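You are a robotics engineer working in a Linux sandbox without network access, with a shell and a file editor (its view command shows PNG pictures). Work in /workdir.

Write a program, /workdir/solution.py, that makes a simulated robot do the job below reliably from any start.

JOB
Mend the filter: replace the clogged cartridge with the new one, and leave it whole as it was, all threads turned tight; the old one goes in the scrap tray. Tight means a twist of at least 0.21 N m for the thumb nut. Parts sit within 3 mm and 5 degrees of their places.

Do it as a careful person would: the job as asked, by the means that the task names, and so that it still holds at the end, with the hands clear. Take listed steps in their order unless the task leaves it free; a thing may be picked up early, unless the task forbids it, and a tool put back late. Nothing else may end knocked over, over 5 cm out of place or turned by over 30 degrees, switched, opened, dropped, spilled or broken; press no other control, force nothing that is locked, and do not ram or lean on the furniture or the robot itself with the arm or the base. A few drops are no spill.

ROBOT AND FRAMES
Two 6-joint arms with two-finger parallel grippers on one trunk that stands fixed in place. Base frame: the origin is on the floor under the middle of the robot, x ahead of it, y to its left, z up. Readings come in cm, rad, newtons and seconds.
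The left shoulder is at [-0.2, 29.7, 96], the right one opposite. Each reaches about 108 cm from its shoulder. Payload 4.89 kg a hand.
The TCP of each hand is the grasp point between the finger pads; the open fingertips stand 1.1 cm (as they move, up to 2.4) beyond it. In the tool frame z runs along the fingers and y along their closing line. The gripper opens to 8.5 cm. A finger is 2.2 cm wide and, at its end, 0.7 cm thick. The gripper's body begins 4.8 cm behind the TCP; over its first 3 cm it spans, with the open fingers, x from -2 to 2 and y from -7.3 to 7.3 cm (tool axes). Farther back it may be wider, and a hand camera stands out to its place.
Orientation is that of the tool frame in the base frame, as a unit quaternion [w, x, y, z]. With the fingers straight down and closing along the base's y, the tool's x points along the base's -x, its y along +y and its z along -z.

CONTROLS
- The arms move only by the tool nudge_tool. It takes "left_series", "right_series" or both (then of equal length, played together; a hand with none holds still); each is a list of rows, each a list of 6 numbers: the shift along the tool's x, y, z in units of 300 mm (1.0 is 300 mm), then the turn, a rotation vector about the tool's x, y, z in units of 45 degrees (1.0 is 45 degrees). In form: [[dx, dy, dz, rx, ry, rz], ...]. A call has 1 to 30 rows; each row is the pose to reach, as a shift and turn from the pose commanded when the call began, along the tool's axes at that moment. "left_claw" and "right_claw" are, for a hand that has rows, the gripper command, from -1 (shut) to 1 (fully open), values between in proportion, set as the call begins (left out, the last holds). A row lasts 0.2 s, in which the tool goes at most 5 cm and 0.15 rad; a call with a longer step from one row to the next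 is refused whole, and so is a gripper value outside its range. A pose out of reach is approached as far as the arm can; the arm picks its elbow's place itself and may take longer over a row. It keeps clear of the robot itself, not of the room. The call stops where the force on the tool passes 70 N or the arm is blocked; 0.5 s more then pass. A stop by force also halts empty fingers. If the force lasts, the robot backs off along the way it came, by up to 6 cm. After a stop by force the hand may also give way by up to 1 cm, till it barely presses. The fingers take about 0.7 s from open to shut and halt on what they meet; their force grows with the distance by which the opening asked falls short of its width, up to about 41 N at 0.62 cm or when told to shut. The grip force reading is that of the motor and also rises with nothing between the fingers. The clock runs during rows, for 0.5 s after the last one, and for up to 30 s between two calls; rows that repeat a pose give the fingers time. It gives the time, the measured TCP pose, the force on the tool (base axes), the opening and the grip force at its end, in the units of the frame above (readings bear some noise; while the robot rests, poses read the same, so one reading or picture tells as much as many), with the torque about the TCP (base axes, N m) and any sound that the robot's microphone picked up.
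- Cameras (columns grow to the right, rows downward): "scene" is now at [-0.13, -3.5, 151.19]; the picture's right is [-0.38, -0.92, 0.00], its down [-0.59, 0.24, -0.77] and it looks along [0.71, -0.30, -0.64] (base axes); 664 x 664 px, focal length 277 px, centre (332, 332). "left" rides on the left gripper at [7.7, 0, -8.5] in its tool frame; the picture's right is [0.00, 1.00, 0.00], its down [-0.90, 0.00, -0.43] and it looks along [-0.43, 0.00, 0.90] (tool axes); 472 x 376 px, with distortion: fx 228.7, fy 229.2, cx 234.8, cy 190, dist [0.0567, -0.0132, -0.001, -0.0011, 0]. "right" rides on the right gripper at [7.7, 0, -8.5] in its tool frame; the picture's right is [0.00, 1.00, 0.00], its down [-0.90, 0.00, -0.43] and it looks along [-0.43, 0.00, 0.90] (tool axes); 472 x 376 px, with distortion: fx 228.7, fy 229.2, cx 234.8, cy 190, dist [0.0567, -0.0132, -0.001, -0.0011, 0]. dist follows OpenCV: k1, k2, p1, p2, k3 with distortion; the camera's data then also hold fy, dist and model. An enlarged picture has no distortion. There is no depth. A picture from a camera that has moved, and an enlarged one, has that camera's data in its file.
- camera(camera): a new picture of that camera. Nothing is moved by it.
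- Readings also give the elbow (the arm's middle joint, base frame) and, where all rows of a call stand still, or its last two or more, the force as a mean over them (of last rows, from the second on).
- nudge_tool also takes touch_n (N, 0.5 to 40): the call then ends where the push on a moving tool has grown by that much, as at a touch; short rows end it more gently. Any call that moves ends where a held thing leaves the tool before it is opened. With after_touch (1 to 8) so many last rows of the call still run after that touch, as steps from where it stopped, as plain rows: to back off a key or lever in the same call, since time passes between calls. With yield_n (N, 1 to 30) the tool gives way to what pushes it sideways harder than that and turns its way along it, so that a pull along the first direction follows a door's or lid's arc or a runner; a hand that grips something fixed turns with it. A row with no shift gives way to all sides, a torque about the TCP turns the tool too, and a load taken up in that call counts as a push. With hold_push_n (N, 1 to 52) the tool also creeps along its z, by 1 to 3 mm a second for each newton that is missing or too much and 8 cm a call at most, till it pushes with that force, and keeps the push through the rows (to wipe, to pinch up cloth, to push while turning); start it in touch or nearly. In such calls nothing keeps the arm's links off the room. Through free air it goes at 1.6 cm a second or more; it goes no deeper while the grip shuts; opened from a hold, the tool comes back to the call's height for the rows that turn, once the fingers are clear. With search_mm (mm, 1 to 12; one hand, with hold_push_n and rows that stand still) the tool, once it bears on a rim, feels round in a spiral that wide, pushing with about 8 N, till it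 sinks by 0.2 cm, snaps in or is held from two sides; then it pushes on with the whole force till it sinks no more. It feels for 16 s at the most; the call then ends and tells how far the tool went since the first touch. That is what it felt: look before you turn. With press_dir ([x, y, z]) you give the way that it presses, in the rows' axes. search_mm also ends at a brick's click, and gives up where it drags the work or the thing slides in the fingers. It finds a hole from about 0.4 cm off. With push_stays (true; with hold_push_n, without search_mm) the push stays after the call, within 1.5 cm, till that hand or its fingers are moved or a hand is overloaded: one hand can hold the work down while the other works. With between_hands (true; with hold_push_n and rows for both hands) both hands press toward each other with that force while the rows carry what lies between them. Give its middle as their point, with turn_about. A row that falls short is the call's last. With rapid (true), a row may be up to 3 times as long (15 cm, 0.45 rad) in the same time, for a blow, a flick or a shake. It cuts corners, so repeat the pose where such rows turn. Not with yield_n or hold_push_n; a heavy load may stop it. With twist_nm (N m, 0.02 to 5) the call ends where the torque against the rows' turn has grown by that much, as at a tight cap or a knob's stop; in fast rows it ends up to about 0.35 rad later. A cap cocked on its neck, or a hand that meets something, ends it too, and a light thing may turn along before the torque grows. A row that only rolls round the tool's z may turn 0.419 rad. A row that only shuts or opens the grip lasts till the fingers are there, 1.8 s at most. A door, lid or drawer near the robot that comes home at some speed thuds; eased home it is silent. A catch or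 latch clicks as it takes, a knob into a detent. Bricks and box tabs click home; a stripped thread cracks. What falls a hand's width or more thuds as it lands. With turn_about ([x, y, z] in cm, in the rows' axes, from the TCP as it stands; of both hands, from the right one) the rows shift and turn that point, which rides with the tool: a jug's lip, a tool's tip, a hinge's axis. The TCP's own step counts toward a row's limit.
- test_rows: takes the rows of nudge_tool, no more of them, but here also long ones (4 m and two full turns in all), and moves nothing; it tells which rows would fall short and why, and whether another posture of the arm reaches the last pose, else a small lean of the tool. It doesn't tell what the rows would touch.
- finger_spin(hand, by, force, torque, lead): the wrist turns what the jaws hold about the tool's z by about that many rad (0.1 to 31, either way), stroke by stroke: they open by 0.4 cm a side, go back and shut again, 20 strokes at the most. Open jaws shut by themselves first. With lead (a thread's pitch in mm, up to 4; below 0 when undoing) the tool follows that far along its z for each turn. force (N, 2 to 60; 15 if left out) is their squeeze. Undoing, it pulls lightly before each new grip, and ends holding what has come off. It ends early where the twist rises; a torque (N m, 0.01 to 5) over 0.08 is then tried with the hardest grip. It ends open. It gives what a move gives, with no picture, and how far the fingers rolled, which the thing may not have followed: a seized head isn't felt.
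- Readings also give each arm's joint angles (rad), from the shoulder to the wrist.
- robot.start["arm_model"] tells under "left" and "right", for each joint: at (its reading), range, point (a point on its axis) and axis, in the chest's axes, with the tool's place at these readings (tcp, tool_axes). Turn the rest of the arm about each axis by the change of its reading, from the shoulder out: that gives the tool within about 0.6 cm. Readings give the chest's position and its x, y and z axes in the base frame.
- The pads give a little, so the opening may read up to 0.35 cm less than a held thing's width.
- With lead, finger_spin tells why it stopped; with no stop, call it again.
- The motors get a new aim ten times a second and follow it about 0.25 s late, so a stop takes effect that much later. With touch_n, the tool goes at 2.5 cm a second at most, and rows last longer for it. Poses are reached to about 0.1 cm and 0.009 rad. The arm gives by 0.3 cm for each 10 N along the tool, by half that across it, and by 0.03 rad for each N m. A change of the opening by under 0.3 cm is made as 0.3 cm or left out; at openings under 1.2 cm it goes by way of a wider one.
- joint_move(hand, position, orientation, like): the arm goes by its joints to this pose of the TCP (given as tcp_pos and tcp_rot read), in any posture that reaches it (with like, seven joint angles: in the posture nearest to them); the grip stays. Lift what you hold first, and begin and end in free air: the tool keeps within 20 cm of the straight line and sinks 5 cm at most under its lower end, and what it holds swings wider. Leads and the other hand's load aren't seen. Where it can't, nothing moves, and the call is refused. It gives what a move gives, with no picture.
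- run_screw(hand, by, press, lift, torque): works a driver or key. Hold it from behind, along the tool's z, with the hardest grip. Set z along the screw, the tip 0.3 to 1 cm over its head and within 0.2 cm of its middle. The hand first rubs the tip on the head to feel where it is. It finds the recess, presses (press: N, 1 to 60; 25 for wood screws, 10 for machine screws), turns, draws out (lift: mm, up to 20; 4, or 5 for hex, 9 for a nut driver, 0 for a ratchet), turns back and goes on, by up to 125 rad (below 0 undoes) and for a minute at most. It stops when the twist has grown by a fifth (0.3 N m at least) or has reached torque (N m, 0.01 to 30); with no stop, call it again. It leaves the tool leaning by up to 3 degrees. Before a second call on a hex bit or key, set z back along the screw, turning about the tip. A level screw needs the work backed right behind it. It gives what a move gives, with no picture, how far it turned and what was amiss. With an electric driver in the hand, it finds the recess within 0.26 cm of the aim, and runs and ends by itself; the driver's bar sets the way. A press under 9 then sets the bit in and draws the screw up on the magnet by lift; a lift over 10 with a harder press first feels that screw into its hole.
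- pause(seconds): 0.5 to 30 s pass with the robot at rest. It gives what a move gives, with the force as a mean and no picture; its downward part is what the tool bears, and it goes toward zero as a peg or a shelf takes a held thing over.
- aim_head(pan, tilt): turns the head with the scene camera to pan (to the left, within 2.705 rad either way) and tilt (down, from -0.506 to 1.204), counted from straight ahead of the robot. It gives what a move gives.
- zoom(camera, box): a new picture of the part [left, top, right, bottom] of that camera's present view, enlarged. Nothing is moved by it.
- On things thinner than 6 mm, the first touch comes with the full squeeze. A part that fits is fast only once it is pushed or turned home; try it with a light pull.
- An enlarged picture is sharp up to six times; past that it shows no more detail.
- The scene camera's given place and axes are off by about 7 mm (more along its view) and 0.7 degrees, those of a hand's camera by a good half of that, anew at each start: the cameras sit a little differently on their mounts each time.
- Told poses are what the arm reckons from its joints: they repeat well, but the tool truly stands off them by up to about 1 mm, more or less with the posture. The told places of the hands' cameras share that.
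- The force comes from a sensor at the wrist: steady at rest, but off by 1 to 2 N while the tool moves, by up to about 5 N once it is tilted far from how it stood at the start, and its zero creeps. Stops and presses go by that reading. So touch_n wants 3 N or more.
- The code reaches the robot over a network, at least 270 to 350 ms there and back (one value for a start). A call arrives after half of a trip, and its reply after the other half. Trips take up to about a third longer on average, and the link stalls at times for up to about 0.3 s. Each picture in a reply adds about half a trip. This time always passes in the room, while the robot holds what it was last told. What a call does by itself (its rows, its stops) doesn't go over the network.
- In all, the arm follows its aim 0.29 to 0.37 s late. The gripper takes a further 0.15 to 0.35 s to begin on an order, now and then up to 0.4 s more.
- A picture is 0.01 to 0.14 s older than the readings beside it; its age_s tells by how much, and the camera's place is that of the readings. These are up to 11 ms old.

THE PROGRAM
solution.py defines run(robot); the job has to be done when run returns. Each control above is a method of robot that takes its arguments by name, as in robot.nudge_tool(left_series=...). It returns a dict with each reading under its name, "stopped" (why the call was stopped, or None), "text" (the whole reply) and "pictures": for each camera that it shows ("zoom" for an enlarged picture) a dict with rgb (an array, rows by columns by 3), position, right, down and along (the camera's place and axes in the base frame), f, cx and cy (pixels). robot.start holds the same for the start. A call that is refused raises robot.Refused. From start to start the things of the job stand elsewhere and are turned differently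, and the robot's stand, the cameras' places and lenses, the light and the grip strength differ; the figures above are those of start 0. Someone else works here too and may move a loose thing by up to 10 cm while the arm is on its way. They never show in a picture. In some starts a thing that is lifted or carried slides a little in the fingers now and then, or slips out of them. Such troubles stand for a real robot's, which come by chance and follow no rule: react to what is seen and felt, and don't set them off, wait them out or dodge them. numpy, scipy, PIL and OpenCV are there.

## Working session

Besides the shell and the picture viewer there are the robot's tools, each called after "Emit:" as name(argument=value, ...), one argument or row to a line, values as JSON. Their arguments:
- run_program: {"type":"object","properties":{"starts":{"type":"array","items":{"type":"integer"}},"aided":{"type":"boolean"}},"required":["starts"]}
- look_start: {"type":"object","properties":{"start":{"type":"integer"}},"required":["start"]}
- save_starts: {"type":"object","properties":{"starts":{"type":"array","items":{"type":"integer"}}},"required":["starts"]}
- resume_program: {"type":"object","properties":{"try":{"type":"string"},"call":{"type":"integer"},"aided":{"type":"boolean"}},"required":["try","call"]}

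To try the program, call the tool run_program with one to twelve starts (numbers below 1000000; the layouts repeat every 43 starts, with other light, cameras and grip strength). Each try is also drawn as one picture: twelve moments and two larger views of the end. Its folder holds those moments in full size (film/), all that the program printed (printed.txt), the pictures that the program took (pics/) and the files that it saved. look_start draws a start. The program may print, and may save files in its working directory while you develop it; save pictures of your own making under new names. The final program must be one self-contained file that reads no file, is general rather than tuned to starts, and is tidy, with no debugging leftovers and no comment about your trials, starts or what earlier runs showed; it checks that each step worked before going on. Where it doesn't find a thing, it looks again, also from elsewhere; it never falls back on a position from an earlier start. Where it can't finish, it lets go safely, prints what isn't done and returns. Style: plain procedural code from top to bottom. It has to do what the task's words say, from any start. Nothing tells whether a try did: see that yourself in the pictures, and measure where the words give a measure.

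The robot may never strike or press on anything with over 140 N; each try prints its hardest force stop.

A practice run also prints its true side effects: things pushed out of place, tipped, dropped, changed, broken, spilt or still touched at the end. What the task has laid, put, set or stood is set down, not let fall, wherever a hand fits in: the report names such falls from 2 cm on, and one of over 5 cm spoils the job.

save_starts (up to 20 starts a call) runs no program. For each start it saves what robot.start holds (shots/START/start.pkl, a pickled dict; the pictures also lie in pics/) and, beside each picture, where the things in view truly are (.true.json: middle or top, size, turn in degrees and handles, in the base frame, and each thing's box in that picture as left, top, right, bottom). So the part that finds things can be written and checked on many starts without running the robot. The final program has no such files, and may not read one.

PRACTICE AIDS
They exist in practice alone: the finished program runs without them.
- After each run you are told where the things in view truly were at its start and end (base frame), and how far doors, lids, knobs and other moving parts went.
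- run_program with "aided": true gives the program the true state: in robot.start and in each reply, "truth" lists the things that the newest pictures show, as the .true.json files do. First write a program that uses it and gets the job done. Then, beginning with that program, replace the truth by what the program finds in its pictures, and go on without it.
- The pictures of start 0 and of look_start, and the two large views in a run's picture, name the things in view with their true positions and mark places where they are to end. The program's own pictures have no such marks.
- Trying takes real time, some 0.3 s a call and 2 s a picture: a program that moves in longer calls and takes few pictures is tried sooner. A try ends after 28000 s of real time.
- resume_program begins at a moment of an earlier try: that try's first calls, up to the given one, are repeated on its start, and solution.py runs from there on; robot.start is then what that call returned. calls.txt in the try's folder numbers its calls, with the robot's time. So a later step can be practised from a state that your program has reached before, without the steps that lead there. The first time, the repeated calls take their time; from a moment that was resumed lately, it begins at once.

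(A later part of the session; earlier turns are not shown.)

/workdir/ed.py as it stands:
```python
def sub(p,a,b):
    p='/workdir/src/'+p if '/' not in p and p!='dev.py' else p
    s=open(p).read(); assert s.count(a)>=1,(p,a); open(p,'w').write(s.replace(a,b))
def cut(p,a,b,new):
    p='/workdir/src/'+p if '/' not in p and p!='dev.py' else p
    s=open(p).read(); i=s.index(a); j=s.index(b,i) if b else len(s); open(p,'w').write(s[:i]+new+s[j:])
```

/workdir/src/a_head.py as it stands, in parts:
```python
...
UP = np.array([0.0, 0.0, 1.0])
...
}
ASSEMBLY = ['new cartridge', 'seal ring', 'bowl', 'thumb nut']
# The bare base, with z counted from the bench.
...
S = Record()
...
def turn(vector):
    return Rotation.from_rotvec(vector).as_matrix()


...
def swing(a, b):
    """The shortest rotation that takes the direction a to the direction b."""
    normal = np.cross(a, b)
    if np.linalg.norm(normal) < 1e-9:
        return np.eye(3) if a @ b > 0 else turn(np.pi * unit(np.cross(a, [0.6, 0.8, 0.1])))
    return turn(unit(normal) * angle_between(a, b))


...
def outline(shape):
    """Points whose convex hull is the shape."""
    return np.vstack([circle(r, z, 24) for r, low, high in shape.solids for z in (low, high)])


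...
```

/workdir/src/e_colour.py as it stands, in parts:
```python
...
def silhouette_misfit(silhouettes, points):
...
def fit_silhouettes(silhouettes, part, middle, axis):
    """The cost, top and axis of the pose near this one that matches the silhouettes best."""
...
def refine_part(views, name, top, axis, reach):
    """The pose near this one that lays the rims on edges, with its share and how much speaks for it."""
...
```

```bash
cd /workdir && cat src/e_colour.py
```

```text
# ---------------------------------------------------------------- finding things by their colour

def leaflet_corners():
    x, y, yaw = S.leaflet
    depth, width, height = LEAFLET_SIZE
    corners = np.array([[u, v, z] for u, z in ((0, 0), (depth / 2, height), (depth, 0)) for v in (-width / 2, width / 2)])
    return corners @ turn(yaw * UP).T + [x, y, S.bench]


def fixtures(*names):
    """Convex point sets that cover these things, as far as they have been found."""
    sets = []
    if 'leaflet' in names and S.leaflet is not None:
        corners = leaflet_corners()
        sets.append(np.vstack([corners + shift for shift in 0.3 * np.vstack([np.eye(3), -np.eye(3)])]))
    if 'tray' in names and S.tray is not None:
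        sets.append(box_corners(TRAY_SIZE + [1, 1, 0.3], *S.tray))
    if 'board' in names and S.board is not None:
        sets.append(box_corners(BOARD_SIZE + [0.5, 0.5, 0], *S.board))
    if 'base' in names and S.foot is not None:
        sets.append(np.vstack([circle(7.5, 0, 16), circle(7, 3.5, 16), circle(4.2, 5, 16)]) + S.foot)
    if 'fittings' in names and S.foot is not None:
        sets.append(placed(outline(FITTINGS), S.foot + FITTINGS.height * UP, heading(S.base_yaw)))
    if 'stack' in names and S.foot is not None:
        sets.append(outline(Record(solids=filter_shape(S.stack).solids[1:])) * [1.1, 1.1, 1] + S.foot)
    return sets


def covered(view, sets):
    mask = view.blind.copy()
    for points in sets:
        paint(mask, view, points)
    return mask


def off_bench(view):
    """The pixels that look past the bench top."""
    rows, columns = np.indices(view.blind.shape)
    x, y, _ = np.moveaxis(back_project(view, np.dstack([columns, rows]), S.bench), 2, 0)
    on_top = (x > S.front + 0.4) & (x < S.front + BENCH_DEPTH - 1) & (y > S.end + 1) & (y < S.end + BENCH_LENGTH - 3)
    return (~on_top).astype(np.uint8)


def colour_mask(view, colour):
    """The pixels of a colour, judged against the bench in the same picture."""
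    plain = view.blind == 0
    if S.leaflet is not None:
        bare = (covered(view, fixtures('leaflet', 'tray', 'board', 'base', 'stack')) | off_bench(view)) == 0
        plain = bare if bare.mean() > 0.03 else plain
    red, blue, light = np.moveaxis(view.tones - np.median(view.tones[plain][::7], 0), 2, 0)
    warmth = red - blue
    if colour == 'brass':
        mask = (warmth > 0.55) & (blue < -0.3) & (red < 0.6)
    elif colour == 'red':
        mask = red > 0.7
    elif colour == 'blue':
        mask = (warmth < -0.3) & (blue > 0.18)
    elif colour == 'green':
        mask = (blue < -0.1) & (red < 0.02) & (red + blue < -0.17)
    elif colour == 'white':
        mask = (warmth + 0.2 * np.maximum(light, 0) > 0.13) & (warmth < 0.5) & (red > 0.04) & (light > -0.8)
    else:
        mask = (light < -0.45) & (warmth > 0.05) & (warmth < 0.55) & (red > 0.02) | (light < -1.2) & (np.abs(warmth) < 0.3)
    return mask & (view.blind == 0)


def blobs(view, mask, z):
    """The patches of a mask, the largest first, each with its pixels, its place at height z and its area."""
    scale = view.f / (view.eye[2] - S.bench - z)
    kernel = cv2.getStructuringElement(cv2.MORPH_ELLIPSE, (int(0.12 * scale) * 2 + 3,) * 2)
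    mask = cv2.morphologyEx(cv2.morphologyEx(mask.astype(np.uint8), cv2.MORPH_CLOSE, kernel), cv2.MORPH_OPEN, kernel)
    found = []
    for contour in cv2.findContours(mask, cv2.RETR_EXTERNAL, cv2.CHAIN_APPROX_NONE)[0]:
        pixels = contour[:, 0].astype(float)
        spots = back_project(view, pixels, S.bench + z)
        found.append(Record(pixels=pixels, place=(spots.min(0) + spots.max(0)) / 2,
                            area=cv2.contourArea(spots[:, :2].astype(np.float32))))
    return sorted(found, key=lambda blob: -blob.area)


def silhouette(view, pixels, cover):
    """How far a patch reaches in each direction, and in which of them its border is its own."""
    reaches = pixels @ DIRECTIONS.T
    ends = pixels[reaches.argmax(0)]
    own = sample(cv2.dilate(cover, np.ones((5, 5), np.uint8)), ends + 3 * DIRECTIONS, 1) == 0
    return Record(view=view, reach=reaches.max(0) + 0.5, own=own, beyond=ends + 3 * DIRECTIONS)


def silhouette_misfit(silhouettes, points):
    errors = []
    for seen in silhouettes:
        scale = seen.view.f / ((points.mean(0) - seen.view.eye) @ seen.view.axes[2])
        gap = ((project(seen.view, points) @ DIRECTIONS.T).max(0) - seen.reach) / scale
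        errors.append(np.where(seen.own, gap, np.minimum(gap, 0)))
    return np.concatenate(errors)


def fit_box(views, colour, size):
    """The x, y and yaw of the box of that colour and size on the bench, or None."""
    silhouettes, places = [], []
    for view in views:
        cover = covered(view, fixtures('leaflet', 'base', 'stack')) | off_bench(view)
        found = blobs(view, colour_mask(view, colour) & (cover == 0), size[2] / 2)
        pieces = [blob for blob in found if blob.area > 3 and flat_distance(blob.place, found[0].place) < 9]
        if colour == 'green':
            cover |= colour_mask(view, 'white')
        else:
            pieces = pieces[:1]
        if sum(blob.area for blob in pieces) > 0.35 * size[0] * size[1]:
            silhouettes.append(silhouette(view, np.vstack([blob.pixels for blob in pieces]), cover))
            places.append(found[0].place[:2])
    if not places:
        return None
    fits = [least_squares(lambda x: silhouette_misfit(silhouettes, box_corners(size, *x)), [*np.mean(places, 0), yaw],
                          loss='cauchy', f_scale=0.4) for yaw in np.arange(0, np.pi, 0.5)]
    best = min(fits, key=lambda fit: fit.cost)
    return best.x if np.median(np.abs(best.fun)) < 0.6 else None


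def part_patches(view, name):
    """Patches that may be this part, and the mask of what was left out."""
    part = PARTS[name]
    alike = {'brass': ['tray', 'fittings'], 'white': ['tray', 'stack'], 'dark': ['stack']}.get(part.colour, [])
    cover = covered(view, fixtures('leaflet', *alike)) | off_bench(view)
    return blobs(view, colour_mask(view, part.colour) & (cover == 0), min(part.height, 5) / 2), cover


def crossing(views, pixels):
    """The point nearest to the rays through these pixels."""
    rays = [unit(back_project(view, pixel, S.bench) - view.eye) for view, pixel in zip(views, pixels)]
    across = [np.eye(3) - np.outer(ray, ray) for ray in rays]
    return np.linalg.solve(sum(across), sum(matrix @ view.eye for matrix, view in zip(across, views)))


def part_silhouettes(views, name):
    """The part's silhouettes in the views that show it, and roughly where its middle is."""
    silhouettes, middles = [], []
    for view in views:
        found, cover = part_patches(view, name)
        if found and found[0].area > 2:
            pixels = np.vstack([blob.pixels for blob in (found if name == 'bowl' else found[:1]) if blob.area > 0.6])
            silhouettes.append(silhouette(view, pixels, cover))
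            middles.append((pixels.min(0) + pixels.max(0)) / 2)
    if len(silhouettes) < 2:
        return [], None
    middle = crossing([seen.view for seen in silhouettes], middles)
    for seen in silhouettes:
        seen.own &= ~is_hidden(back_project(seen.view, seen.beyond, middle[2]), seen.view.eye, seen.view.things)
    return silhouettes, middle


def fit_silhouettes(silhouettes, part, middle, axis):
    """The cost, top and axis of the pose near this one that matches the silhouettes best."""
    points, frame = outline(part) + part.height / 2 * UP, swing(UP, axis)

    def misfit(x):
        body = points @ (frame @ turn([x[3], x[4], 0])).T + x[:3]
        lowest = body[:, 2].min() - S.bench
        return np.append(silhouette_misfit(silhouettes, body), 0.05 * lowest + 2 * min(lowest, 0))

    fit = least_squares(misfit, np.append(middle, [0, 0]), loss='soft_l1', f_scale=0.08,
                        x_scale=[1, 1, 1, 0.3, 0.3], max_nfev=25)
    axis = frame @ turn([*fit.x[3:], 0]) @ UP
    return fit.cost, fit.x[:3] + axis * part.height / 2, axis


def refine_part(views, name, top, axis, reach):
    """The pose near this one that lays the rims on edges, with its share and how much speaks for it."""
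    part = PARTS[name]
    top, axis, share = fit_rims(views, part, top, axis, [0.4] * 3 + [0.2] * 3, reach)
    rise = lowest_point(name, top, axis) - S.bench
    share *= -0.3 < rise < ROD_TOP + 1
    count = sum(len(visible_rims(view, part, top, axis)[0]) for view in views)
    return Record(top=top - min(rise, 0) * UP, axis=axis, share=share, evidence=(share - 0.25) * count)


def fit_part(views, name):
    """The pose of the part in these close views, however it stands or lies, or None."""
    part, (silhouettes, middle) = PARTS[name], part_silhouettes(views, name)
    if not silhouettes:
        return None
    starts = [UP, *circle(1, 0, 8)[:4], *circle(0.5 ** 0.5, 0.5 ** 0.5, 8)]
    starts += [] if part.two_sided else [-axis for axis in starts]
    guesses = sorted((fit_silhouettes(silhouettes, part, middle, axis) for axis in starts), key=lambda guess: guess[0])
    tried, fits = [], []
    for cost, top, axis in guesses:
        top, axis = right_way_up(name, top, axis)
        if cost < 4 * guesses[0][0] + 0.3 and len(tried) < 10 and all(axis @ other < 0.995 for other in tried):
            tried.append(axis)
            fits += [refine_part(views, name, top, axis, reach) for reach in (0.15, 0.35)]
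    fits.sort(key=lambda fit: -fit.evidence)
    for fit in fits[:4] if fits[0].share < 0.62 else ():
        for pivot in (fit.top, fit.top - part.height * fit.axis):
            for tip in Rotation.from_rotvec(circle(0.15, 0, 4) @ swing(UP, fit.axis).T).as_matrix():
                fits.append(refine_part(views, name, pivot + tip @ (fit.top - pivot), tip @ fit.axis, 0.3))
    best = max(fits, key=lambda fit: fit.evidence)
    return right_way_up(name, best.top, best.axis) if best.share > share_needed() else None


def find_filter_foot(views):
    """Where a brass nut stands on a blue bowl in two views at once, or None."""
    feet = np.array([80, -25, S.bench]) + grid(*np.eye(3)[:2], 36, 0.45)
    scores = []
    for view in views:
        brass, blue = (sample(colour_mask(view, colour).astype(np.float32), project(view, feet[:, None] + ring)).mean(1)
                       for colour, ring in (('brass', circle(1.1, 15.9, 8)), ('blue', circle(2.7, 12.6, 12))))
        scores.append(brass * blue)
    second = np.sort(scores, 0)[-2]
    best = feet[np.argmax(second + np.sum(scores, 0))]
    return best if second.max() > 0.2 else None


def bench_lines(views, origin, yaw, offsets, spans, gap):
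    """The change of tones across lines on the bench, at these offsets in the yaw's direction and along each."""
    points = origin + offsets[:, None, None] * heading(yaw) + spans[:, None] * heading(yaw + np.pi / 2)
    total, count = 0, 0
    for view in views:
        near, far = project(view, points - gap * heading(yaw)), project(view, points + gap * heading(yaw))
        cover = covered(view, fixtures('base', 'stack'))
        seen = ((sample(cover, near, 1) == 0) & (sample(cover, far, 1) == 0))[..., None]
        total, count = total + (sample(view.tones, far) - sample(view.tones, near)) * seen, count + seen
    return total / np.maximum(count, 1)


def find_edge(views, direction, offsets, spans):
    """How far from the filter the first long line lies in that direction, or None."""
    changes = [bench_lines(views, S.foot, direction + yaw, offsets, spans, 0.35) for yaw in np.arange(-6, 7) / 100]
    size = np.median(np.linalg.norm(changes, axis=3), 2).max(0)
    lines = offsets[size > max(4 * np.percentile(size, 30), 0.08)]
    return lines[0] + 0.4 if len(lines) else None


def find_leaflet(views):
    """The middle of the leaflet's foot line and its yaw: the first long step from bench to paper."""
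    offsets, spans, yaws = np.arange(4, 26, 0.1), np.arange(-45, 45, 0.25), np.arange(-12, 13) / 100
    window, scores = int(LEAFLET_SIZE[1] / 0.25), []
    for yaw in yaws:
        red, blue, light = np.moveaxis(bench_lines(views, S.foot, yaw, offsets, spans, 0.3), 2, 0)
        step = np.clip(light / 0.2, -1, 1) / 2 + np.clip((red - blue) / 0.1, -1, 1) / 2
        scores.append(cv2.blur(step, (window, 1), borderType=cv2.BORDER_CONSTANT))
    scores = np.array(scores)
    if scores.max() < 0.4:
        return None
    first = np.argmax(scores.max((0, 2)) > 0.75 * scores.max())
    scores[:, first + 7:] = 0
    i, j, k = np.unravel_index(np.argmax(scores), scores.shape)
    middle = S.foot + offsets[j] * heading(yaws[i]) + spans[k] * heading(yaws[i] + np.pi / 2)
    return np.array([middle[0], middle[1], yaws[i]])


def find_bench(views):
    """Notes the bench's front edge, its right end and the leaflet. Tells whether all were found."""
    front = find_edge(views, np.pi, np.arange(4, 26, 0.1), np.arange(-40, 40.0))
    end = find_edge(views, -np.pi / 2, np.arange(48, 85, 0.1), np.arange(-8, 24, 0.5))
    leaflet = find_leaflet(views)
    if front is None or end is None or leaflet is None:
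        return False
    S.front, S.end, S.leaflet = S.foot[0] - front, S.foot[1] - end, leaflet
    return True


def find_base_yaw(views):
    """The direction of the line through the base's two brass fittings."""
    ring = S.foot + circle(5.5, 2.5, 120)
    masks = [colour_mask(view, 'brass') & (covered(view, fixtures('stack', 'leaflet')) == 0) for view in views]
    brass = sum(sample(mask.astype(np.float32), project(view, ring)) for view, mask in zip(views, masks))
    return np.angle(np.sum(brass * np.exp(2j * np.arange(120) * np.pi / 60))) / 2
```

```bash
cd /workdir && cat dv.py dp.py && python dv.py runs/030_start135 v/a.png 33 34 35 36 118 119
```

```text
# draw dev views: python dv.py run_folder out n1 n2 ...
import sys; from off import *
import __main__; __main__.Record=Record
def loadrun(d):
    return pickle.load(open(glob.glob(d+'*/views.pkl')[0] if not glob.glob(d+'/views.pkl') else d+'/views.pkl','rb'))
def view_of(e):
    for k,x in e['state'].items(): setattr(S,k,x)
    S.tries=0; S.random=np.random.default_rng(0)
    if 'end' not in e['state']: S.end=None if S.leaflet is None else S.leaflet[1]-63
    p=dict(e['pic']); p['rgb']=cv2.imdecode(e['png'],1); v=make_view(p); v.rgb=p['rgb']
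    P,R=e['tool']
    for piece in finger_pieces(e['opening']): paint(v.blind,v,piece@R.T+P)
    return v
if __name__=='__main__':
    V=loadrun(sys.argv[1]); ims=[]
    for n in sys.argv[3:]:
        e=V[int(n)]; v=view_of(e); im=v.rgb.copy()
        cs=cv2.findContours(v.blind,cv2.RETR_LIST,cv2.CHAIN_APPROX_NONE)[0]; cv2.drawContours(im,cs,-1,(255,0,255),1)
        if e['fits']:
            sh,t,a,s=max(e['fits'],key=lambda f:f[3]); draw(v,Record(**sh),t,a,1,im)
            cv2.putText(im,'%.2f'%s,(5,45),0,.7,(255,255,0),2)
        cv2.putText(im,'%s t%.0f'%(n,e['clock']),(5,20),0,.7,(255,255,0),2)
        ims.append(cv2.resize(im,(560,int(560*im.shape[0]/im.shape[1])),interpolation=cv2.INTER_AREA)[:446])
    h=max(i.shape[0] for i in ims); ims=[np.pad(i,((0,h-i.shape[0]),(0,0),(0,0))) for i in ims]
    c=min(len(ims),3 if len(ims)!=4 else 2)
    while len(ims)%c: ims.append(0*ims[0])
    cv2.imwrite(sys.argv[2],np.vstack([np.hstack(ims[i:i+c]) for i in range(0,len(ims),c)])[...,::-1])
# debug a part fit: python dp.py run name n1 n2 ..
from dv import *
V=loadrun(sys.argv[1]); name=sys.argv[2]; ns=[int(x) for x in sys.argv[3:]]
views=[view_of(V[k]) for k in ns]; part=PARTS[name]
for v in views: v.things=round_things(name)
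print({k:(t['centre'],t['tilt']) for k,t in V[ns[0]]['truth'].items() if name.split()[-1] in k})
fits=[]; f0=M.fit_rims
def fr(*a,**k):
    r=f0(*a,**k); fits.append(r); print('  from',middle_of(name,a[2],a[3]),a[3],'->',middle_of(name,*r[:2]),r[1],'%.2f'%r[2],sum(len(visible_rims(v,part,*r[:2])[0]) for v in views),'rise %.2f'%(lowest_point(name,*r[:2])-S.bench)); return r
M.fit_rims=fr
r=fit_part(views,name); print(r and (middle_of(name,*r),r[1]))
r=r or (max(fits,key=lambda f:f[2])[:2] if fits else None)
sil={id(s.view):s for s in part_silhouettes(views,name)[0]}; ims=[]
for v in views:
    im=v.rgb.copy(); found,cover=part_patches(v,name)
    cv2.drawContours(im,cv2.findContours(cover,cv2.RETR_LIST,cv2.CHAIN_APPROX_NONE)[0],-1,(255,0,255),1)
    for b in found: cv2.polylines(im,[b.pixels.astype(np.int32)],True,(0,255,255),1)
    if id(v) in sil:
        for p,o in zip(sil[id(v)].beyond,sil[id(v)].own): cv2.circle(im,tuple(int(x) for x in p),4,(255,255,0) if o else (255,0,0),-1)
    if r: draw(v,part,r[0],r[1],1,im)
    ims.append(cv2.resize(im,(560,446),interpolation=cv2.INTER_AREA))
cv2.imwrite('v/a.png',np.hstack(ims)[...,::-1])
```

View /workdir/v/a.png

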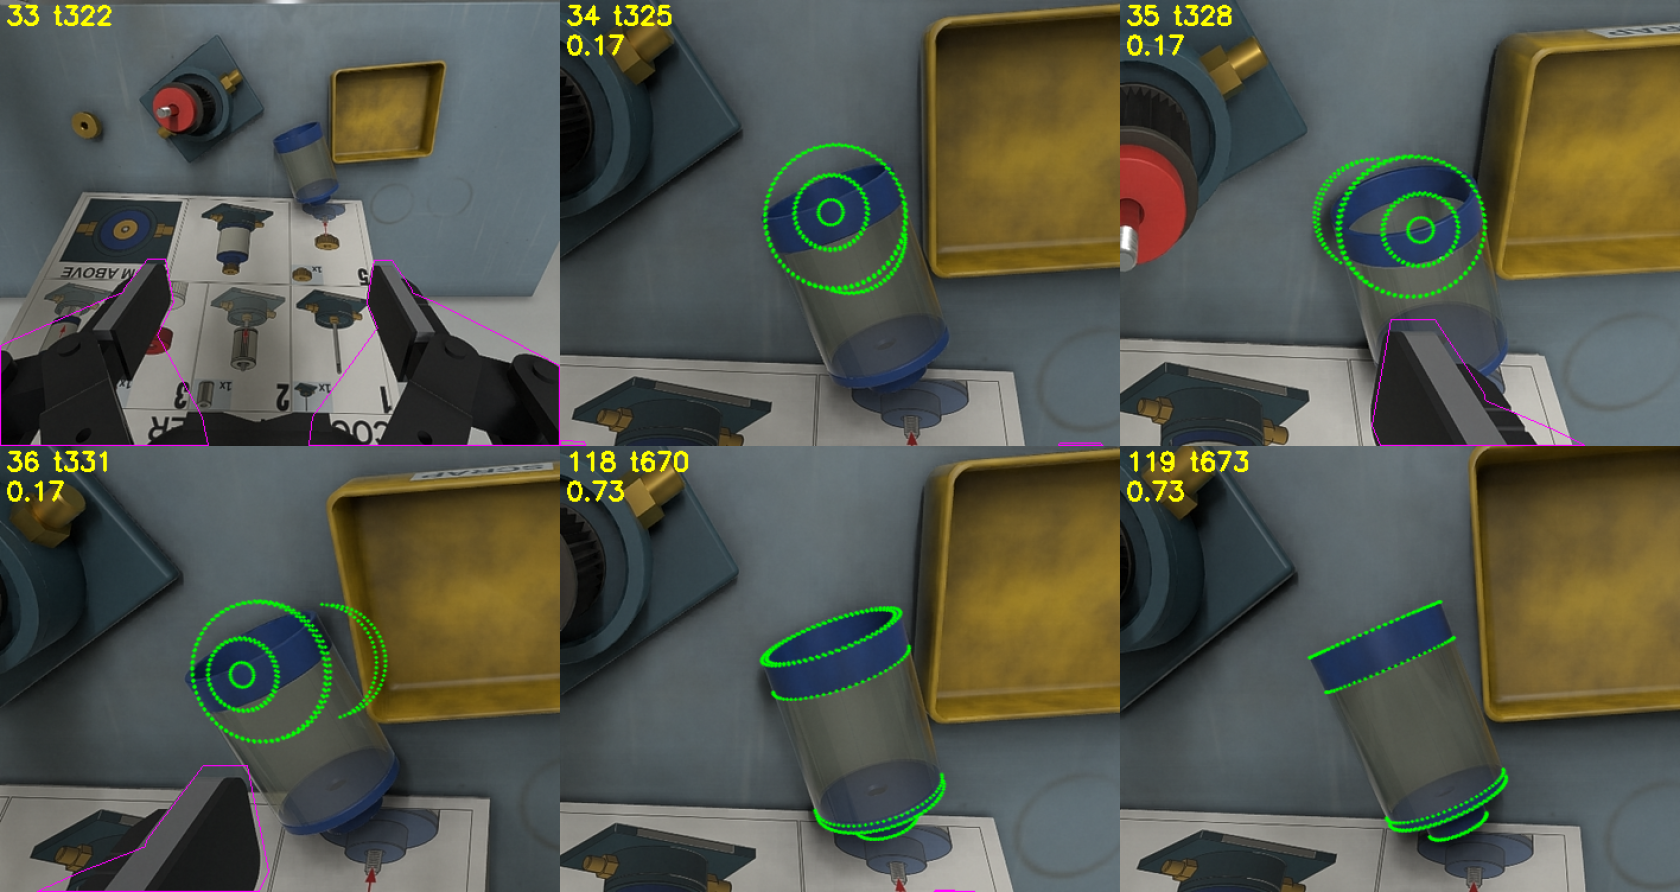

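```bash
cd /workdir && cp -r src src_v4 && cat > e1.py <<'EOF'
from ed import *
cut('src/e_colour.py','def fit_silhouettes(','def refine_part(','''def fit_silhouettes(silhouettes, part, piece, middle, axis):
    """The cost, top and axis of the pose near this one in which a piece of the part matches the silhouettes best."""
    shown, whole, frame = outline(piece), outline(part), swing(UP, axis)
    level = (shown[:, 2].min() + shown[:, 2].max()) / 2

    def misfit(x):
        axes = frame @ turn([x[3], x[4], 0])
        top = x[:3] - level * axes[:, 2]
        lowest = (whole @ axes[2]).min() + top[2] - S.bench
        return np.append(silhouette_misfit(silhouettes, shown @ axes.T + top), 0.05 * lowest + 2 * min(lowest, 0))

    fit = least_squares(misfit, np.append(middle, [0, 0]), loss='soft_l1', f_scale=0.08,
                        x_scale=[1, 1, 1, 0.3, 0.3], max_nfev=25)
    axis = frame @ turn([*fit.x[3:], 0]) @ UP
    return fit.cost, fit.x[:3] - level * axis, axis


''')
sub('src/e_colour.py','''    guesses = sorted((fit_silhouettes(silhouettes, part, middle, axis) for axis in starts), key=lambda guess: guess[0])
''','''    pieces = [part] + BOWL_ENDS * (name == 'bowl')
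    guesses = [fit_silhouettes(silhouettes, part, piece, middle, axis) for piece in pieces for axis in starts]
    guesses.sort(key=lambda guess: guess[0])
''')
sub('src/a_head.py',"ASSEMBLY = [","""# The bowl is clear but for its two blue ends.
BOWL_ENDS = [Record(solids=[(1.6, -1.5, 0), (3.2, -1.9, -1.5)]), Record(solids=[(3.2, -10.1, -8.5)])]
ASSEMBLY = [""")
EOF
cat ed.py; python e1.py && sh build.sh && cat t9.py && for v in "34 35 36" "40 41 42" "48 49 50" "66 67 68" "107 108 109" "118 119 120"; do python dp.py runs/030_start135 bowl $v | tail -1; done
```

```text
def sub(p,a,b):
    p='/workdir/src/'+p if '/' not in p and p!='dev.py' else p
    s=open(p).read(); assert s.count(a)>=1,(p,a); open(p,'w').write(s.replace(a,b))
def cut(p,a,b,new):
    p='/workdir/src/'+p if '/' not in p and p!='dev.py' else p
    s=open(p).read(); i=s.index(a); j=s.index(b,i) if b else len(s); open(p,'w').write(s[:i]+new+s[j:])
1685 solution.py
# refit all logged close looks: python t9.py glob [names]
import re,time; from dv import *
def cases(pat):
    for d in sorted(glob.glob(pat)):
        if not glob.glob(d+'/views.pkl'): continue
        V=loadrun(d)
        for l in open(d+'/log.txt'):
            m=re.search(r'part views \[([\d, ]+)\] (thumb nut|bowl|seal ring|old cartridge|new cartridge) (.*)',l)
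            if m: yield d,V,[int(x) for x in m[1].split(',')],m[2],m[3]
TRUE = {'thumb nut': 'thumb nut', 'bowl': 'filter bowl', 'seal ring': 'seal ring', 'old cartridge': 'clogged cartridge', 'new cartridge': 'new cartridge'}
if __name__=='__main__':
  seen=set(); n=0
  for d,V,ns,name,rest in cases(sys.argv[1]):
    if len(sys.argv)>2 and name not in sys.argv[2]: continue
    t=next((V[k]['truth'].get(TRUE[name]) for k in ns if TRUE[name] in V[k]['truth']),None)
    key=(d,name,str(t and t['centre']),tuple(np.round(V[ns[0]]['tool'][0]/3)))
    if key in seen: continue
    seen.add(key)
    views=[view_of(V[k]) for k in ns]
    for v in views: v.things=round_things(name)
    t0=time.time(); r=fit_part(views,name); dt=time.time()-t0; n+=1
    s=''
    if r is not None:
        c=middle_of(name,*r); tilt=np.degrees(np.arccos(r[1][2])); sh=fit_rims(views,PARTS[name],*r,[.01]*6,0.03)[2]
        s='%s tilt %.0f share %.2f'%(c,tilt,sh)
        if t:
            tt=min(t['tilt'],180-t['tilt']) if PARTS[name].two_sided else t['tilt']
            e=np.linalg.norm(c-t['centre']); s+=' err %.2f %.0f'%(e,tilt-tt)
            if e<.3 and abs(tilt-tt)<4 and sh>.58 and 'v' not in sys.argv: continue
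    print(d[5:],ns,name,s,t and (t['centre'],t['tilt']),'%.1fs'%dt)
  print(n)
(array([79.64,  0.52, 77.27]), array([0.93, 0.36, 0.01]))
(array([79.65,  0.53, 77.27]), array([0.93, 0.36, 0.01]))
(array([79.62,  0.52, 77.27]), array([0.93, 0.36, 0.01]))
(array([79.63,  0.51, 77.27]), array([0.93, 0.36, 0.01]))
(array([79.63,  0.53, 77.27]), array([0.93, 0.36, 0.01]))
(array([79.67,  0.53, 77.26]), array([0.93, 0.36, 0.01]))
```

```bash
cd /workdir && (timeout 560 python t9.py 'runs/030*' 2>&1 | cut -c1-170 | tail -40) 
```

```text
030_start134 [28, 29, 30] bowl  ([89.5, -31.1, 78.9], 139) 6.9s
030_start134 [34, 35, 36] bowl  ([89.5, -31.1, 78.9], 139) 6.8s
030_start134 [37, 38, 39] bowl  ([89.5, -31.1, 78.9], 139) 6.0s
030_start138 [21, 22, 23] thumb nut [78.31 -2.3  74.94] tilt 180 share 0.53 None 1.3s
030_start138 [47, 48, 49] old cartridge [83.69 14.44 77.7 ] tilt 0 share 0.72 None 0.4s
030_start138 [58, 59, 60] new cartridge  ([37.8, -37.1, 3.3], 0) 0.1s
030_start138 [65, 66, 67] new cartridge  ([37.8, -37.1, 3.3], 0) 0.1s
030_start138 [84, 85, 86] new cartridge  ([37.8, -37.1, 3.3], 0) 0.1s
030_start138 [91, 92, 93] new cartridge  ([37.8, -37.1, 3.3], 0) 0.1s
030_start138 [99, 100, 101] new cartridge  ([37.8, -37.1, 3.3], 0) 0.1s
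030_start138 [106, 107, 108] new cartridge  ([37.8, -37.1, 3.3], 0) 0.1s
030_start138 [110, 111, 112] new cartridge  ([37.8, -37.1, 3.3], 0) 0.1s
030_start138 [117, 118, 119] new cartridge  ([37.8, -37.1, 3.3], 0) 0.1s
030_start138 [158, 159, 160] new cartridge  ([37.8, -37.1, 3.3], 0) 0.1s
030_start138 [162, 163, 164] new cartridge  ([37.8, -37.1, 3.3], 0) 0.1s
030_start138 [177, 178, 179] new cartridge  ([37.8, -37.1, 3.3], 0) 0.1s
030_start138 [255, 256, 257] new cartridge  ([37.8, -37.1, 3.3], 0) 0.1s
030_start140 [46, 47, 48] old cartridge  ([80.6, -10.1, 77.3], 111) 3.4s
030_start140 [49, 50, 51] old cartridge  ([80.6, -10.1, 77.3], 111) 3.6s
030_start140 [66, 67, 68] old cartridge  ([82.3, 2.1, 77.7], 180) 0.1s
030_start140 [81, 82, 83] new cartridge  ([76.8, -40.4, 77.3], 180) 4.2s
030_start141 [24, 25, 26] bowl [ 72.07 -32.19  77.29] tilt 90 share 0.55 err 0.22 -0 ([72.0, -32.1, 77.1], 90) 2.5s
030_start141 [41, 42, 43] seal ring  ([77.4, 11.1, 74.7], 0) 0.1s
77
```

```bash
cd /workdir && cat src/c_edges.py src/d_cal.py
```

```text
# ---------------------------------------------------------------- pictures

def make_view(picture):
    """A picture with its camera, and its colours as the logarithms of red/green, blue/green and green."""
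    light = np.log(cv2.GaussianBlur(picture['rgb'].astype(np.float32), (0, 0), 0.8) + 8)
    tones = np.dstack([light[..., 0] - light[..., 1], light[..., 2] - light[..., 1], light[..., 1]])
    view = Record(tones=tones, f=picture['f'], middle=np.array([picture['cx'], picture['cy']]) - 0.5,
                  told_eye=np.array(picture['position'], float),
                  told_axes=np.array([picture['right'], picture['down'], picture['along']], float),
                  blind=np.zeros(tones.shape[:2], np.uint8), things=[])
    correct_view(view, S.mount)
    return view


def correct_view(view, mount):
    view.eye = view.told_eye + mount[:3] @ view.told_axes
    view.axes = turn(mount[3:]) @ view.told_axes


def project(view, points):
    seen = (points - view.eye) @ view.axes.T
    return view.f * seen[..., :2] / np.maximum(seen[..., 2:], 0.5) + view.middle


def back_project(view, pixels, z):
    rays = np.concatenate([(pixels - view.middle) / view.f, np.ones(pixels.shape[:-1] + (1,))], -1) @ view.axes
    return view.eye + rays * ((z - view.eye[2]) / np.minimum(rays[..., 2:], -0.05))


def sample(image, pixels, outside=0.0):
    flat = pixels.reshape(-1, pixels.shape[-2], 2).astype(np.float32)
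    values = cv2.remap(image, flat, None, cv2.INTER_LINEAR, borderValue=[outside] * 4)
    return values.reshape(pixels.shape[:-1] + image.shape[2:])


def paint(mask, view, points):
    """Fills the picture of the convex hull of the points."""
    pixels = np.clip(project(view, points), -5000, 5000).round().astype(np.int32)
    cv2.fillConvexPoly(mask, cv2.convexHull(pixels), 1)


def is_clear(view, pixels):
    return sample(view.blind, pixels, 1) == 0


# ---------------------------------------------------------------- fitting round things to edges

def is_hidden(points, eye, things):
    """Which of the points have one of these round things between them and the eye."""
    hidden = np.zeros(len(points), bool)
    for solids, top, axis in things:
        frame = swing(UP, axis)
        local, rays = (points - top) @ frame, (eye - points) @ frame + 1e-9
        nearest = -np.sum(local[:, :2] * rays[:, :2], 1) / np.sum(rays[:, :2] ** 2, 1)
        for radius, low, high in solids:
            ends = (np.array([[low + 0.01], [high - 0.01]]) - local[:, 2]) / rays[:, 2]
            enter, leave = np.maximum(ends.min(0), 0), ends.max(0)
            closest = local[:, :2] + np.clip(nearest, enter, leave)[:, None] * rays[:, :2]
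            hidden |= (enter < leave) & (np.linalg.norm(closest, axis=1) < radius - 0.01)
    return hidden


def visible_rims(view, shape, top, axis):
    """Points on the rims that this view shows, with their tangents, in the base frame."""
    local, frame = np.vstack([circle(r, z, int(20 + 16 * r)) for r, z in shape.rims]), swing(UP, axis)
    points, tangents = local @ frame.T + top, np.cross(UP, local) @ frame.T
    shown = ~is_hidden(points, view.eye, [(shape.solids, top, axis)])
    eye = (view.eye - top) @ frame
    if hasattr(shape, 'hollow') and eye[2] < -shape.height:
        at_mouth = local + (eye - local) * (-shape.height - local[:, 2:]) / (eye[2] - local[:, 2:])
        radii = np.maximum(flat_distance(local, 0), flat_distance(at_mouth, 0))
        shown |= (radii < shape.hollow[0]) & (local[:, 2] < shape.hollow[1])
    shown &= is_clear(view, project(view, points)) & ~is_hidden(points, view.eye, view.things)
    return points[shown], tangents[shown] / np.linalg.norm(tangents[shown], axis=1, keepdims=True)


def image_normals(view, points, tangents):
    pixels = project(view, points)
    along = project(view, points + 0.01 * tangents) - pixels
    along /= np.linalg.norm(along, axis=-1, keepdims=True) + 1e-9
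    return pixels, along[..., ::-1] * [-1, 1]


def edge_strength(change):
    """How surely a change of tones from one pixel to the next is an edge, from 0 to 1."""
    power = np.sum(change ** 2, -1)
    return power / (power + 0.03 ** 2)


def nearest_edges(view, pixels, normals, reach):
    """The offset along each normal to the best edge within about that many pixels, and its strength."""
    span = int(2.5 * reach) + 3
    offsets = np.arange(-span, span + 1.0)
    lines = pixels[:, None] + offsets[:, None] * normals[:, None]
    sideways = (normals[:, ::-1] * [1, -1])[:, None]
    profile = np.mean([sample(view.tones, lines + k * sideways) for k in (-3, -1.5, 0, 1.5, 3)], 0)
    change = (profile[:, 2:] - profile[:, :-2]) / 2
    size = np.linalg.norm(change, axis=2)
    before, here, after = size[:, :-2], size[:, 1:-1], size[:, 2:]
    peaks = (here >= before) & (here > after) & is_clear(view, lines[:, 2:-2])
    places = offsets[2:-2] + 0.5 * (after - before) / np.maximum(2 * here - before - after, 1e-9)
    strength = edge_strength(change[:, 1:-1]) * peaks
    best = np.argmax(strength * np.exp(-0.5 * np.minimum((places / reach) ** 2, 50)), 1)
    rows = np.arange(len(pixels))
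    return np.where(peaks[rows, best], places[rows, best], 0), strength[rows, best]


def fit_rims(views, shape, top, axis, slack, reach=0.15, frame=np.eye(3)):
    """Moves the shape until its rims lie on edges of the pictures.

    slack tells how far the first guess may be off: three shifts and three turns, in the frame's axes.
    Returns the pose and the share of the visible rims that then lies on an edge.
    """
    moved, share = np.zeros(6), 0.0
    both = np.kron(np.eye(2), frame)
    stiffness = both @ np.diag(1 / np.asarray(slack, float) ** 2) @ both.T
    for width in np.geomspace(reach, 0.025, 9):
        normal, pull, matches = stiffness.copy(), -stiffness @ moved, []
        for view in views:
            points, tangents = visible_rims(view, shape, top, axis)
            if len(points) < 12:
                continue
            pixels, normals = image_normals(view, points, tangents)
            scale = view.f / np.median((points - view.eye) @ view.axes[2])
            pixel_reach = max(width * scale, 0.8)
            offsets, strength = nearest_edges(view, pixels, normals, pixel_reach)
            slopes = np.stack([np.sum((project(view, points + 0.01 * e) - pixels) * normals, 1) / 0.01
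                               for e in np.eye(3)], 1)
            slopes = np.hstack([slopes, np.cross(points - top, slopes)])
            trust = strength * np.exp(-0.5 * (offsets / (1.5 * pixel_reach)) ** 2)
            weights = trust / (0.1 * scale) ** 2
            normal += slopes.T @ (slopes * weights[:, None])
            pull += slopes.T @ (weights * offsets)
            matches.append(trust)
        if not matches:
            return top, axis, 0.0
        step = np.linalg.solve(normal, pull)
        moved += step
        top, axis = top + step[:3], turn(step[3:]) @ axis
        share = np.concatenate(matches).mean()
    return top, axis, share


def share_needed():
    """The share of a loose part's rims that has to lie on edges. It falls as a step is tried again."""
    return 0.48 - 0.015 * S.tries


def best_shift(views, shape, top, axis, shifts):
    """Of these shifts of the shape, the one that lays its rims on the most edges."""
    totals = np.zeros(len(shifts))
    for view in views:
        points, tangents = visible_rims(view, shape, top, axis)
        if len(points) < 12:
            continue
        points, tangents = points[::2], tangents[::2]
        normals = image_normals(view, points, tangents)[1]
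        blur = max(1.0, 0.06 * view.f / np.linalg.norm(points.mean(0) - view.eye))
        smooth = cv2.GaussianBlur(view.tones, (0, 0), blur)
        pixels = project(view, points + shifts[:, None])
        change = (sample(smooth, pixels + normals) - sample(smooth, pixels - normals)) * blur / 4
        totals += np.sum(edge_strength(change) * is_clear(view, pixels + 2 * normals)
                         * is_clear(view, pixels - 2 * normals), 1)
    return shifts[np.argmax(totals)]


def grid(first, second, reach, step):
    """Shifts along two directions."""
    values = np.arange(-reach, reach + step / 2, step)
    return (values[:, None, None] * first + values[:, None] * second).reshape(-1, 3)


def fit_mount(views, shape, foot):
    """Finds how the camera sits on its mount, and where the filter stands, from views all round it."""
    marks = [foot + best_shift([view], shape, foot, UP, grid(*np.eye(3)[:2], 1.6, 0.08)) for view in views]
    mount, slack = S.mount, [1, 1, 1, 0.004, 0.004, 0.004]
    for reach in (0.25, 0.15, 0.08):
        fits = [fit_rims([view], shape, mark, UP, slack, reach) for view, mark in zip(views, marks)]
        sights = [view.axes @ (top + 15 * axis - view.eye) for view, (top, axis, _) in zip(views, fits)]

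        def misfit(x):
            errors = [x[:3] / 0.5, x[3:6] / 0.008]
            for view, sight in zip(views, sights):
                correct_view(view, x[:6])
                gap = view.axes @ (np.append(x[6:], foot[2] + 15) - view.eye) - sight
                errors.append((gap - 0.6 * unit(sight) * (gap @ unit(sight))) / 0.03)
            return np.concatenate(errors)

        result = least_squares(misfit, np.append(mount, foot[:2]), loss='soft_l1', f_scale=2.5)
        worst = np.abs(misfit(result.x)[6:]).max()
        mount, foot = result.x[:6], np.append(result.x[6:], foot[2])
        marks = [foot] * len(views)
    return (mount, foot) if worst < 5 and min(share for _, _, share in fits) > 0.45 else None
```

```bash
cd /workdir && python dp.py runs/030_start134 bowl 28 29 30 | tail -1; cp v/a.png v/b1.png; python dp.py runs/030_start140 "old cartridge" 46 47 48 | tail -1; cp v/a.png v/b2.png; python dp.py runs/030_start140 "new cartridge" 81 82 83 | tail -1; cp v/a.png v/b3.png;  python -c "
import cv2,numpy as np
cv2.imwrite('v/a.png',np.vstack([cv2.imread('v/b%d.png'%i) for i in (1,2,3)]))"; grep 'part views' runs/030_start134/log.txt | cut -c1-150; grep 'part views' runs/030_start140/log.txt | cut -c1-150
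```

```text
None
None
None
  74.3      part views [12, 13, 14] new cartridge [ 82.37 -44.37  78.54] [-0. -0.  1.] [0.73 0.73] true [82.4, -44.4, 78.5] tilt 0
 205.4     part views [18, 19, 20] new cartridge [ 82.37 -44.35  78.54] [-0.  0.  1.] [0.71 0.71] true [82.4, -44.4, 78.5] tilt 0
 216.9     part views [22, 23, 24] thumb nut [ 82.93 -28.24  74.95] [-0. -0.  1.] [0.75 0.75 0.74 0.74 0.74] true [82.9, -28.2, 74.9] tilt 0
 253.6      part views [28, 29, 30] bowl None None [0.45 0.42 0.32 0.31 0.31] true [89.5, -31.1, 78.9] tilt 139
 277.7      part views [34, 35, 36] bowl None None [0.3  0.29 0.28 0.27 0.24] true [89.5, -31.1, 78.9] tilt 139
 291.0      part views [37, 38, 39] bowl None None [0.46 0.34 0.34 0.33 0.31] true [89.5, -31.1, 78.9] tilt 139
 319.7      part views [45, 46, 47] bowl [ 89.55 -31.14  78.84] [ 0.05 -0.66 -0.75] [0.71 0.47 0.3  0.3 ] true [89.5, -31.1, 78.9] tilt 139
 331.8      part views [49, 50, 51] thumb nut [ 82.91 -28.25  74.96] [-0.01  0.    1.  ] [0.73 0.73 0.73 0.73 0.73] true [82.9, -28.2, 74.9] tilt 0
 377.7      part views [55, 56, 57] bowl [ 88.56 -27.35  77.24] [-0.57 -0.82 -0.  ] [0.68 0.67 0.45 0.32 0.3 ] true [88.6, -27.3, 77.2] tilt 90
 390.8      part views [59, 60, 61] new cartridge [ 82.38 -44.37  78.51] [-0.  0.  1.] [0.69 0.69] true [82.4, -44.4, 78.5] tilt 0
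 402.3      part views [63, 64, 65] thumb nut [ 82.73 -28.14  74.99] [-0.04 -0.02  1.  ] [0.68 0.68 0.68 0.68 0.68] true [82.7, -28.1, 74.9] tilt 0
 542.3     part views [78, 79, 80] old cartridge [83.12 11.01 77.75] [-0.01 -0.    1.  ] [0.73 0.72] true [83.1, 11.0, 77.7] tilt 0
  75.3      part views [12, 13, 14] new cartridge [ 79.2  -46.65  76.39] [0.13 0.99 0.  ] [0.77 0.77] true [79.2, -46.8, 76.3] tilt 90
 243.2     part views [22, 23, 24] thumb nut [87.82 -4.69 75.61] [0.84 0.54 0.  ] [0.72 0.72 0.51 0.5  0.39] true [87.8, -4.8, 75.5] tilt 90
 286.9      part views [27, 28, 29] thumb nut [ 76.53 -11.05  74.93] [-0.   -0.02  1.  ] [0.73 0.72 0.72 0.72 0.72] true [76.6, -11.2, 74.9] tilt 0
 420.0     part views [41, 42, 43] bowl [ 83.51 -14.59  79.11] [-0.01 -0.01  1.  ] [0.67 0.49 0.37 0.36 0.33] true [83.5, -14.8, 79.0] tilt 0
 439.1     part views [46, 47, 48] old cartridge None None [0.44 0.43 0.42 0.41 0.33] true [80.6, -10.1, 77.3] tilt 111
 452.6     part views [49, 50, 51] old cartridge None None [0.52 0.31 0.25 0.25 0.24] true [80.6, -10.1, 77.3] tilt 111
 465.0     part views [52, 53, 54] old cartridge [ 80.55 -10.05  77.4 ] [-0.78 -0.52  0.35] [0.72 0.72 0.67 0.62 0.59] true [80.6, -10.1, 77.3] tilt 1
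 481.3     part views [57, 58, 59] thumb nut [ 76.54 -11.07  74.91] [-0.01  0.    1.  ] [0.74 0.73 0.73 0.73 0.58] true [76.6, -11.2, 74.9] tilt 0
 540.5     part views [66, 67, 68] old cartridge None None [] true [82.3, 2.1, 77.7] tilt 180
 548.9     part views [69, 70, 71] old cartridge [82.25  2.25 77.68] [-0.  0.  1.] [0.74 0.74] true [82.3, 2.1, 77.7] tilt 180
 594.6      part views [77, 78, 79] bowl [ 83.47 -14.64  79.07] [ 0. -0.  1.] [0.79 0.79 0.43 0.42] true [83.5, -14.8, 79.0] tilt 0
 606.2     part views [81, 82, 83] new cartridge None None [0.25 0.24 0.24 0.24 0.23] true [76.8, -40.4, 77.3] tilt 180
 621.4      part views [85, 86, 87] new cartridge [ 76.76 -40.25  77.32] [ 0. -0.  1.] [0.75 0.75] true [76.8, -40.4, 77.3] tilt 180
 637.8      part views [90, 91, 92] thumb nut [ 76.53 -11.06  74.92] [-0.   -0.01  1.  ] [0.74 0.74 0.74 0.73 0.72] true [76.6, -11.2, 74.9] tilt 0
 653.2      part views [94, 95, 96] seal ring [ 83.28 -36.64  74.74] [-0.02 -0.    1.  ] [0.67 0.67 0.67 0.66 0.38] true [83.3, -36.8, 74.7] tilt 0
```

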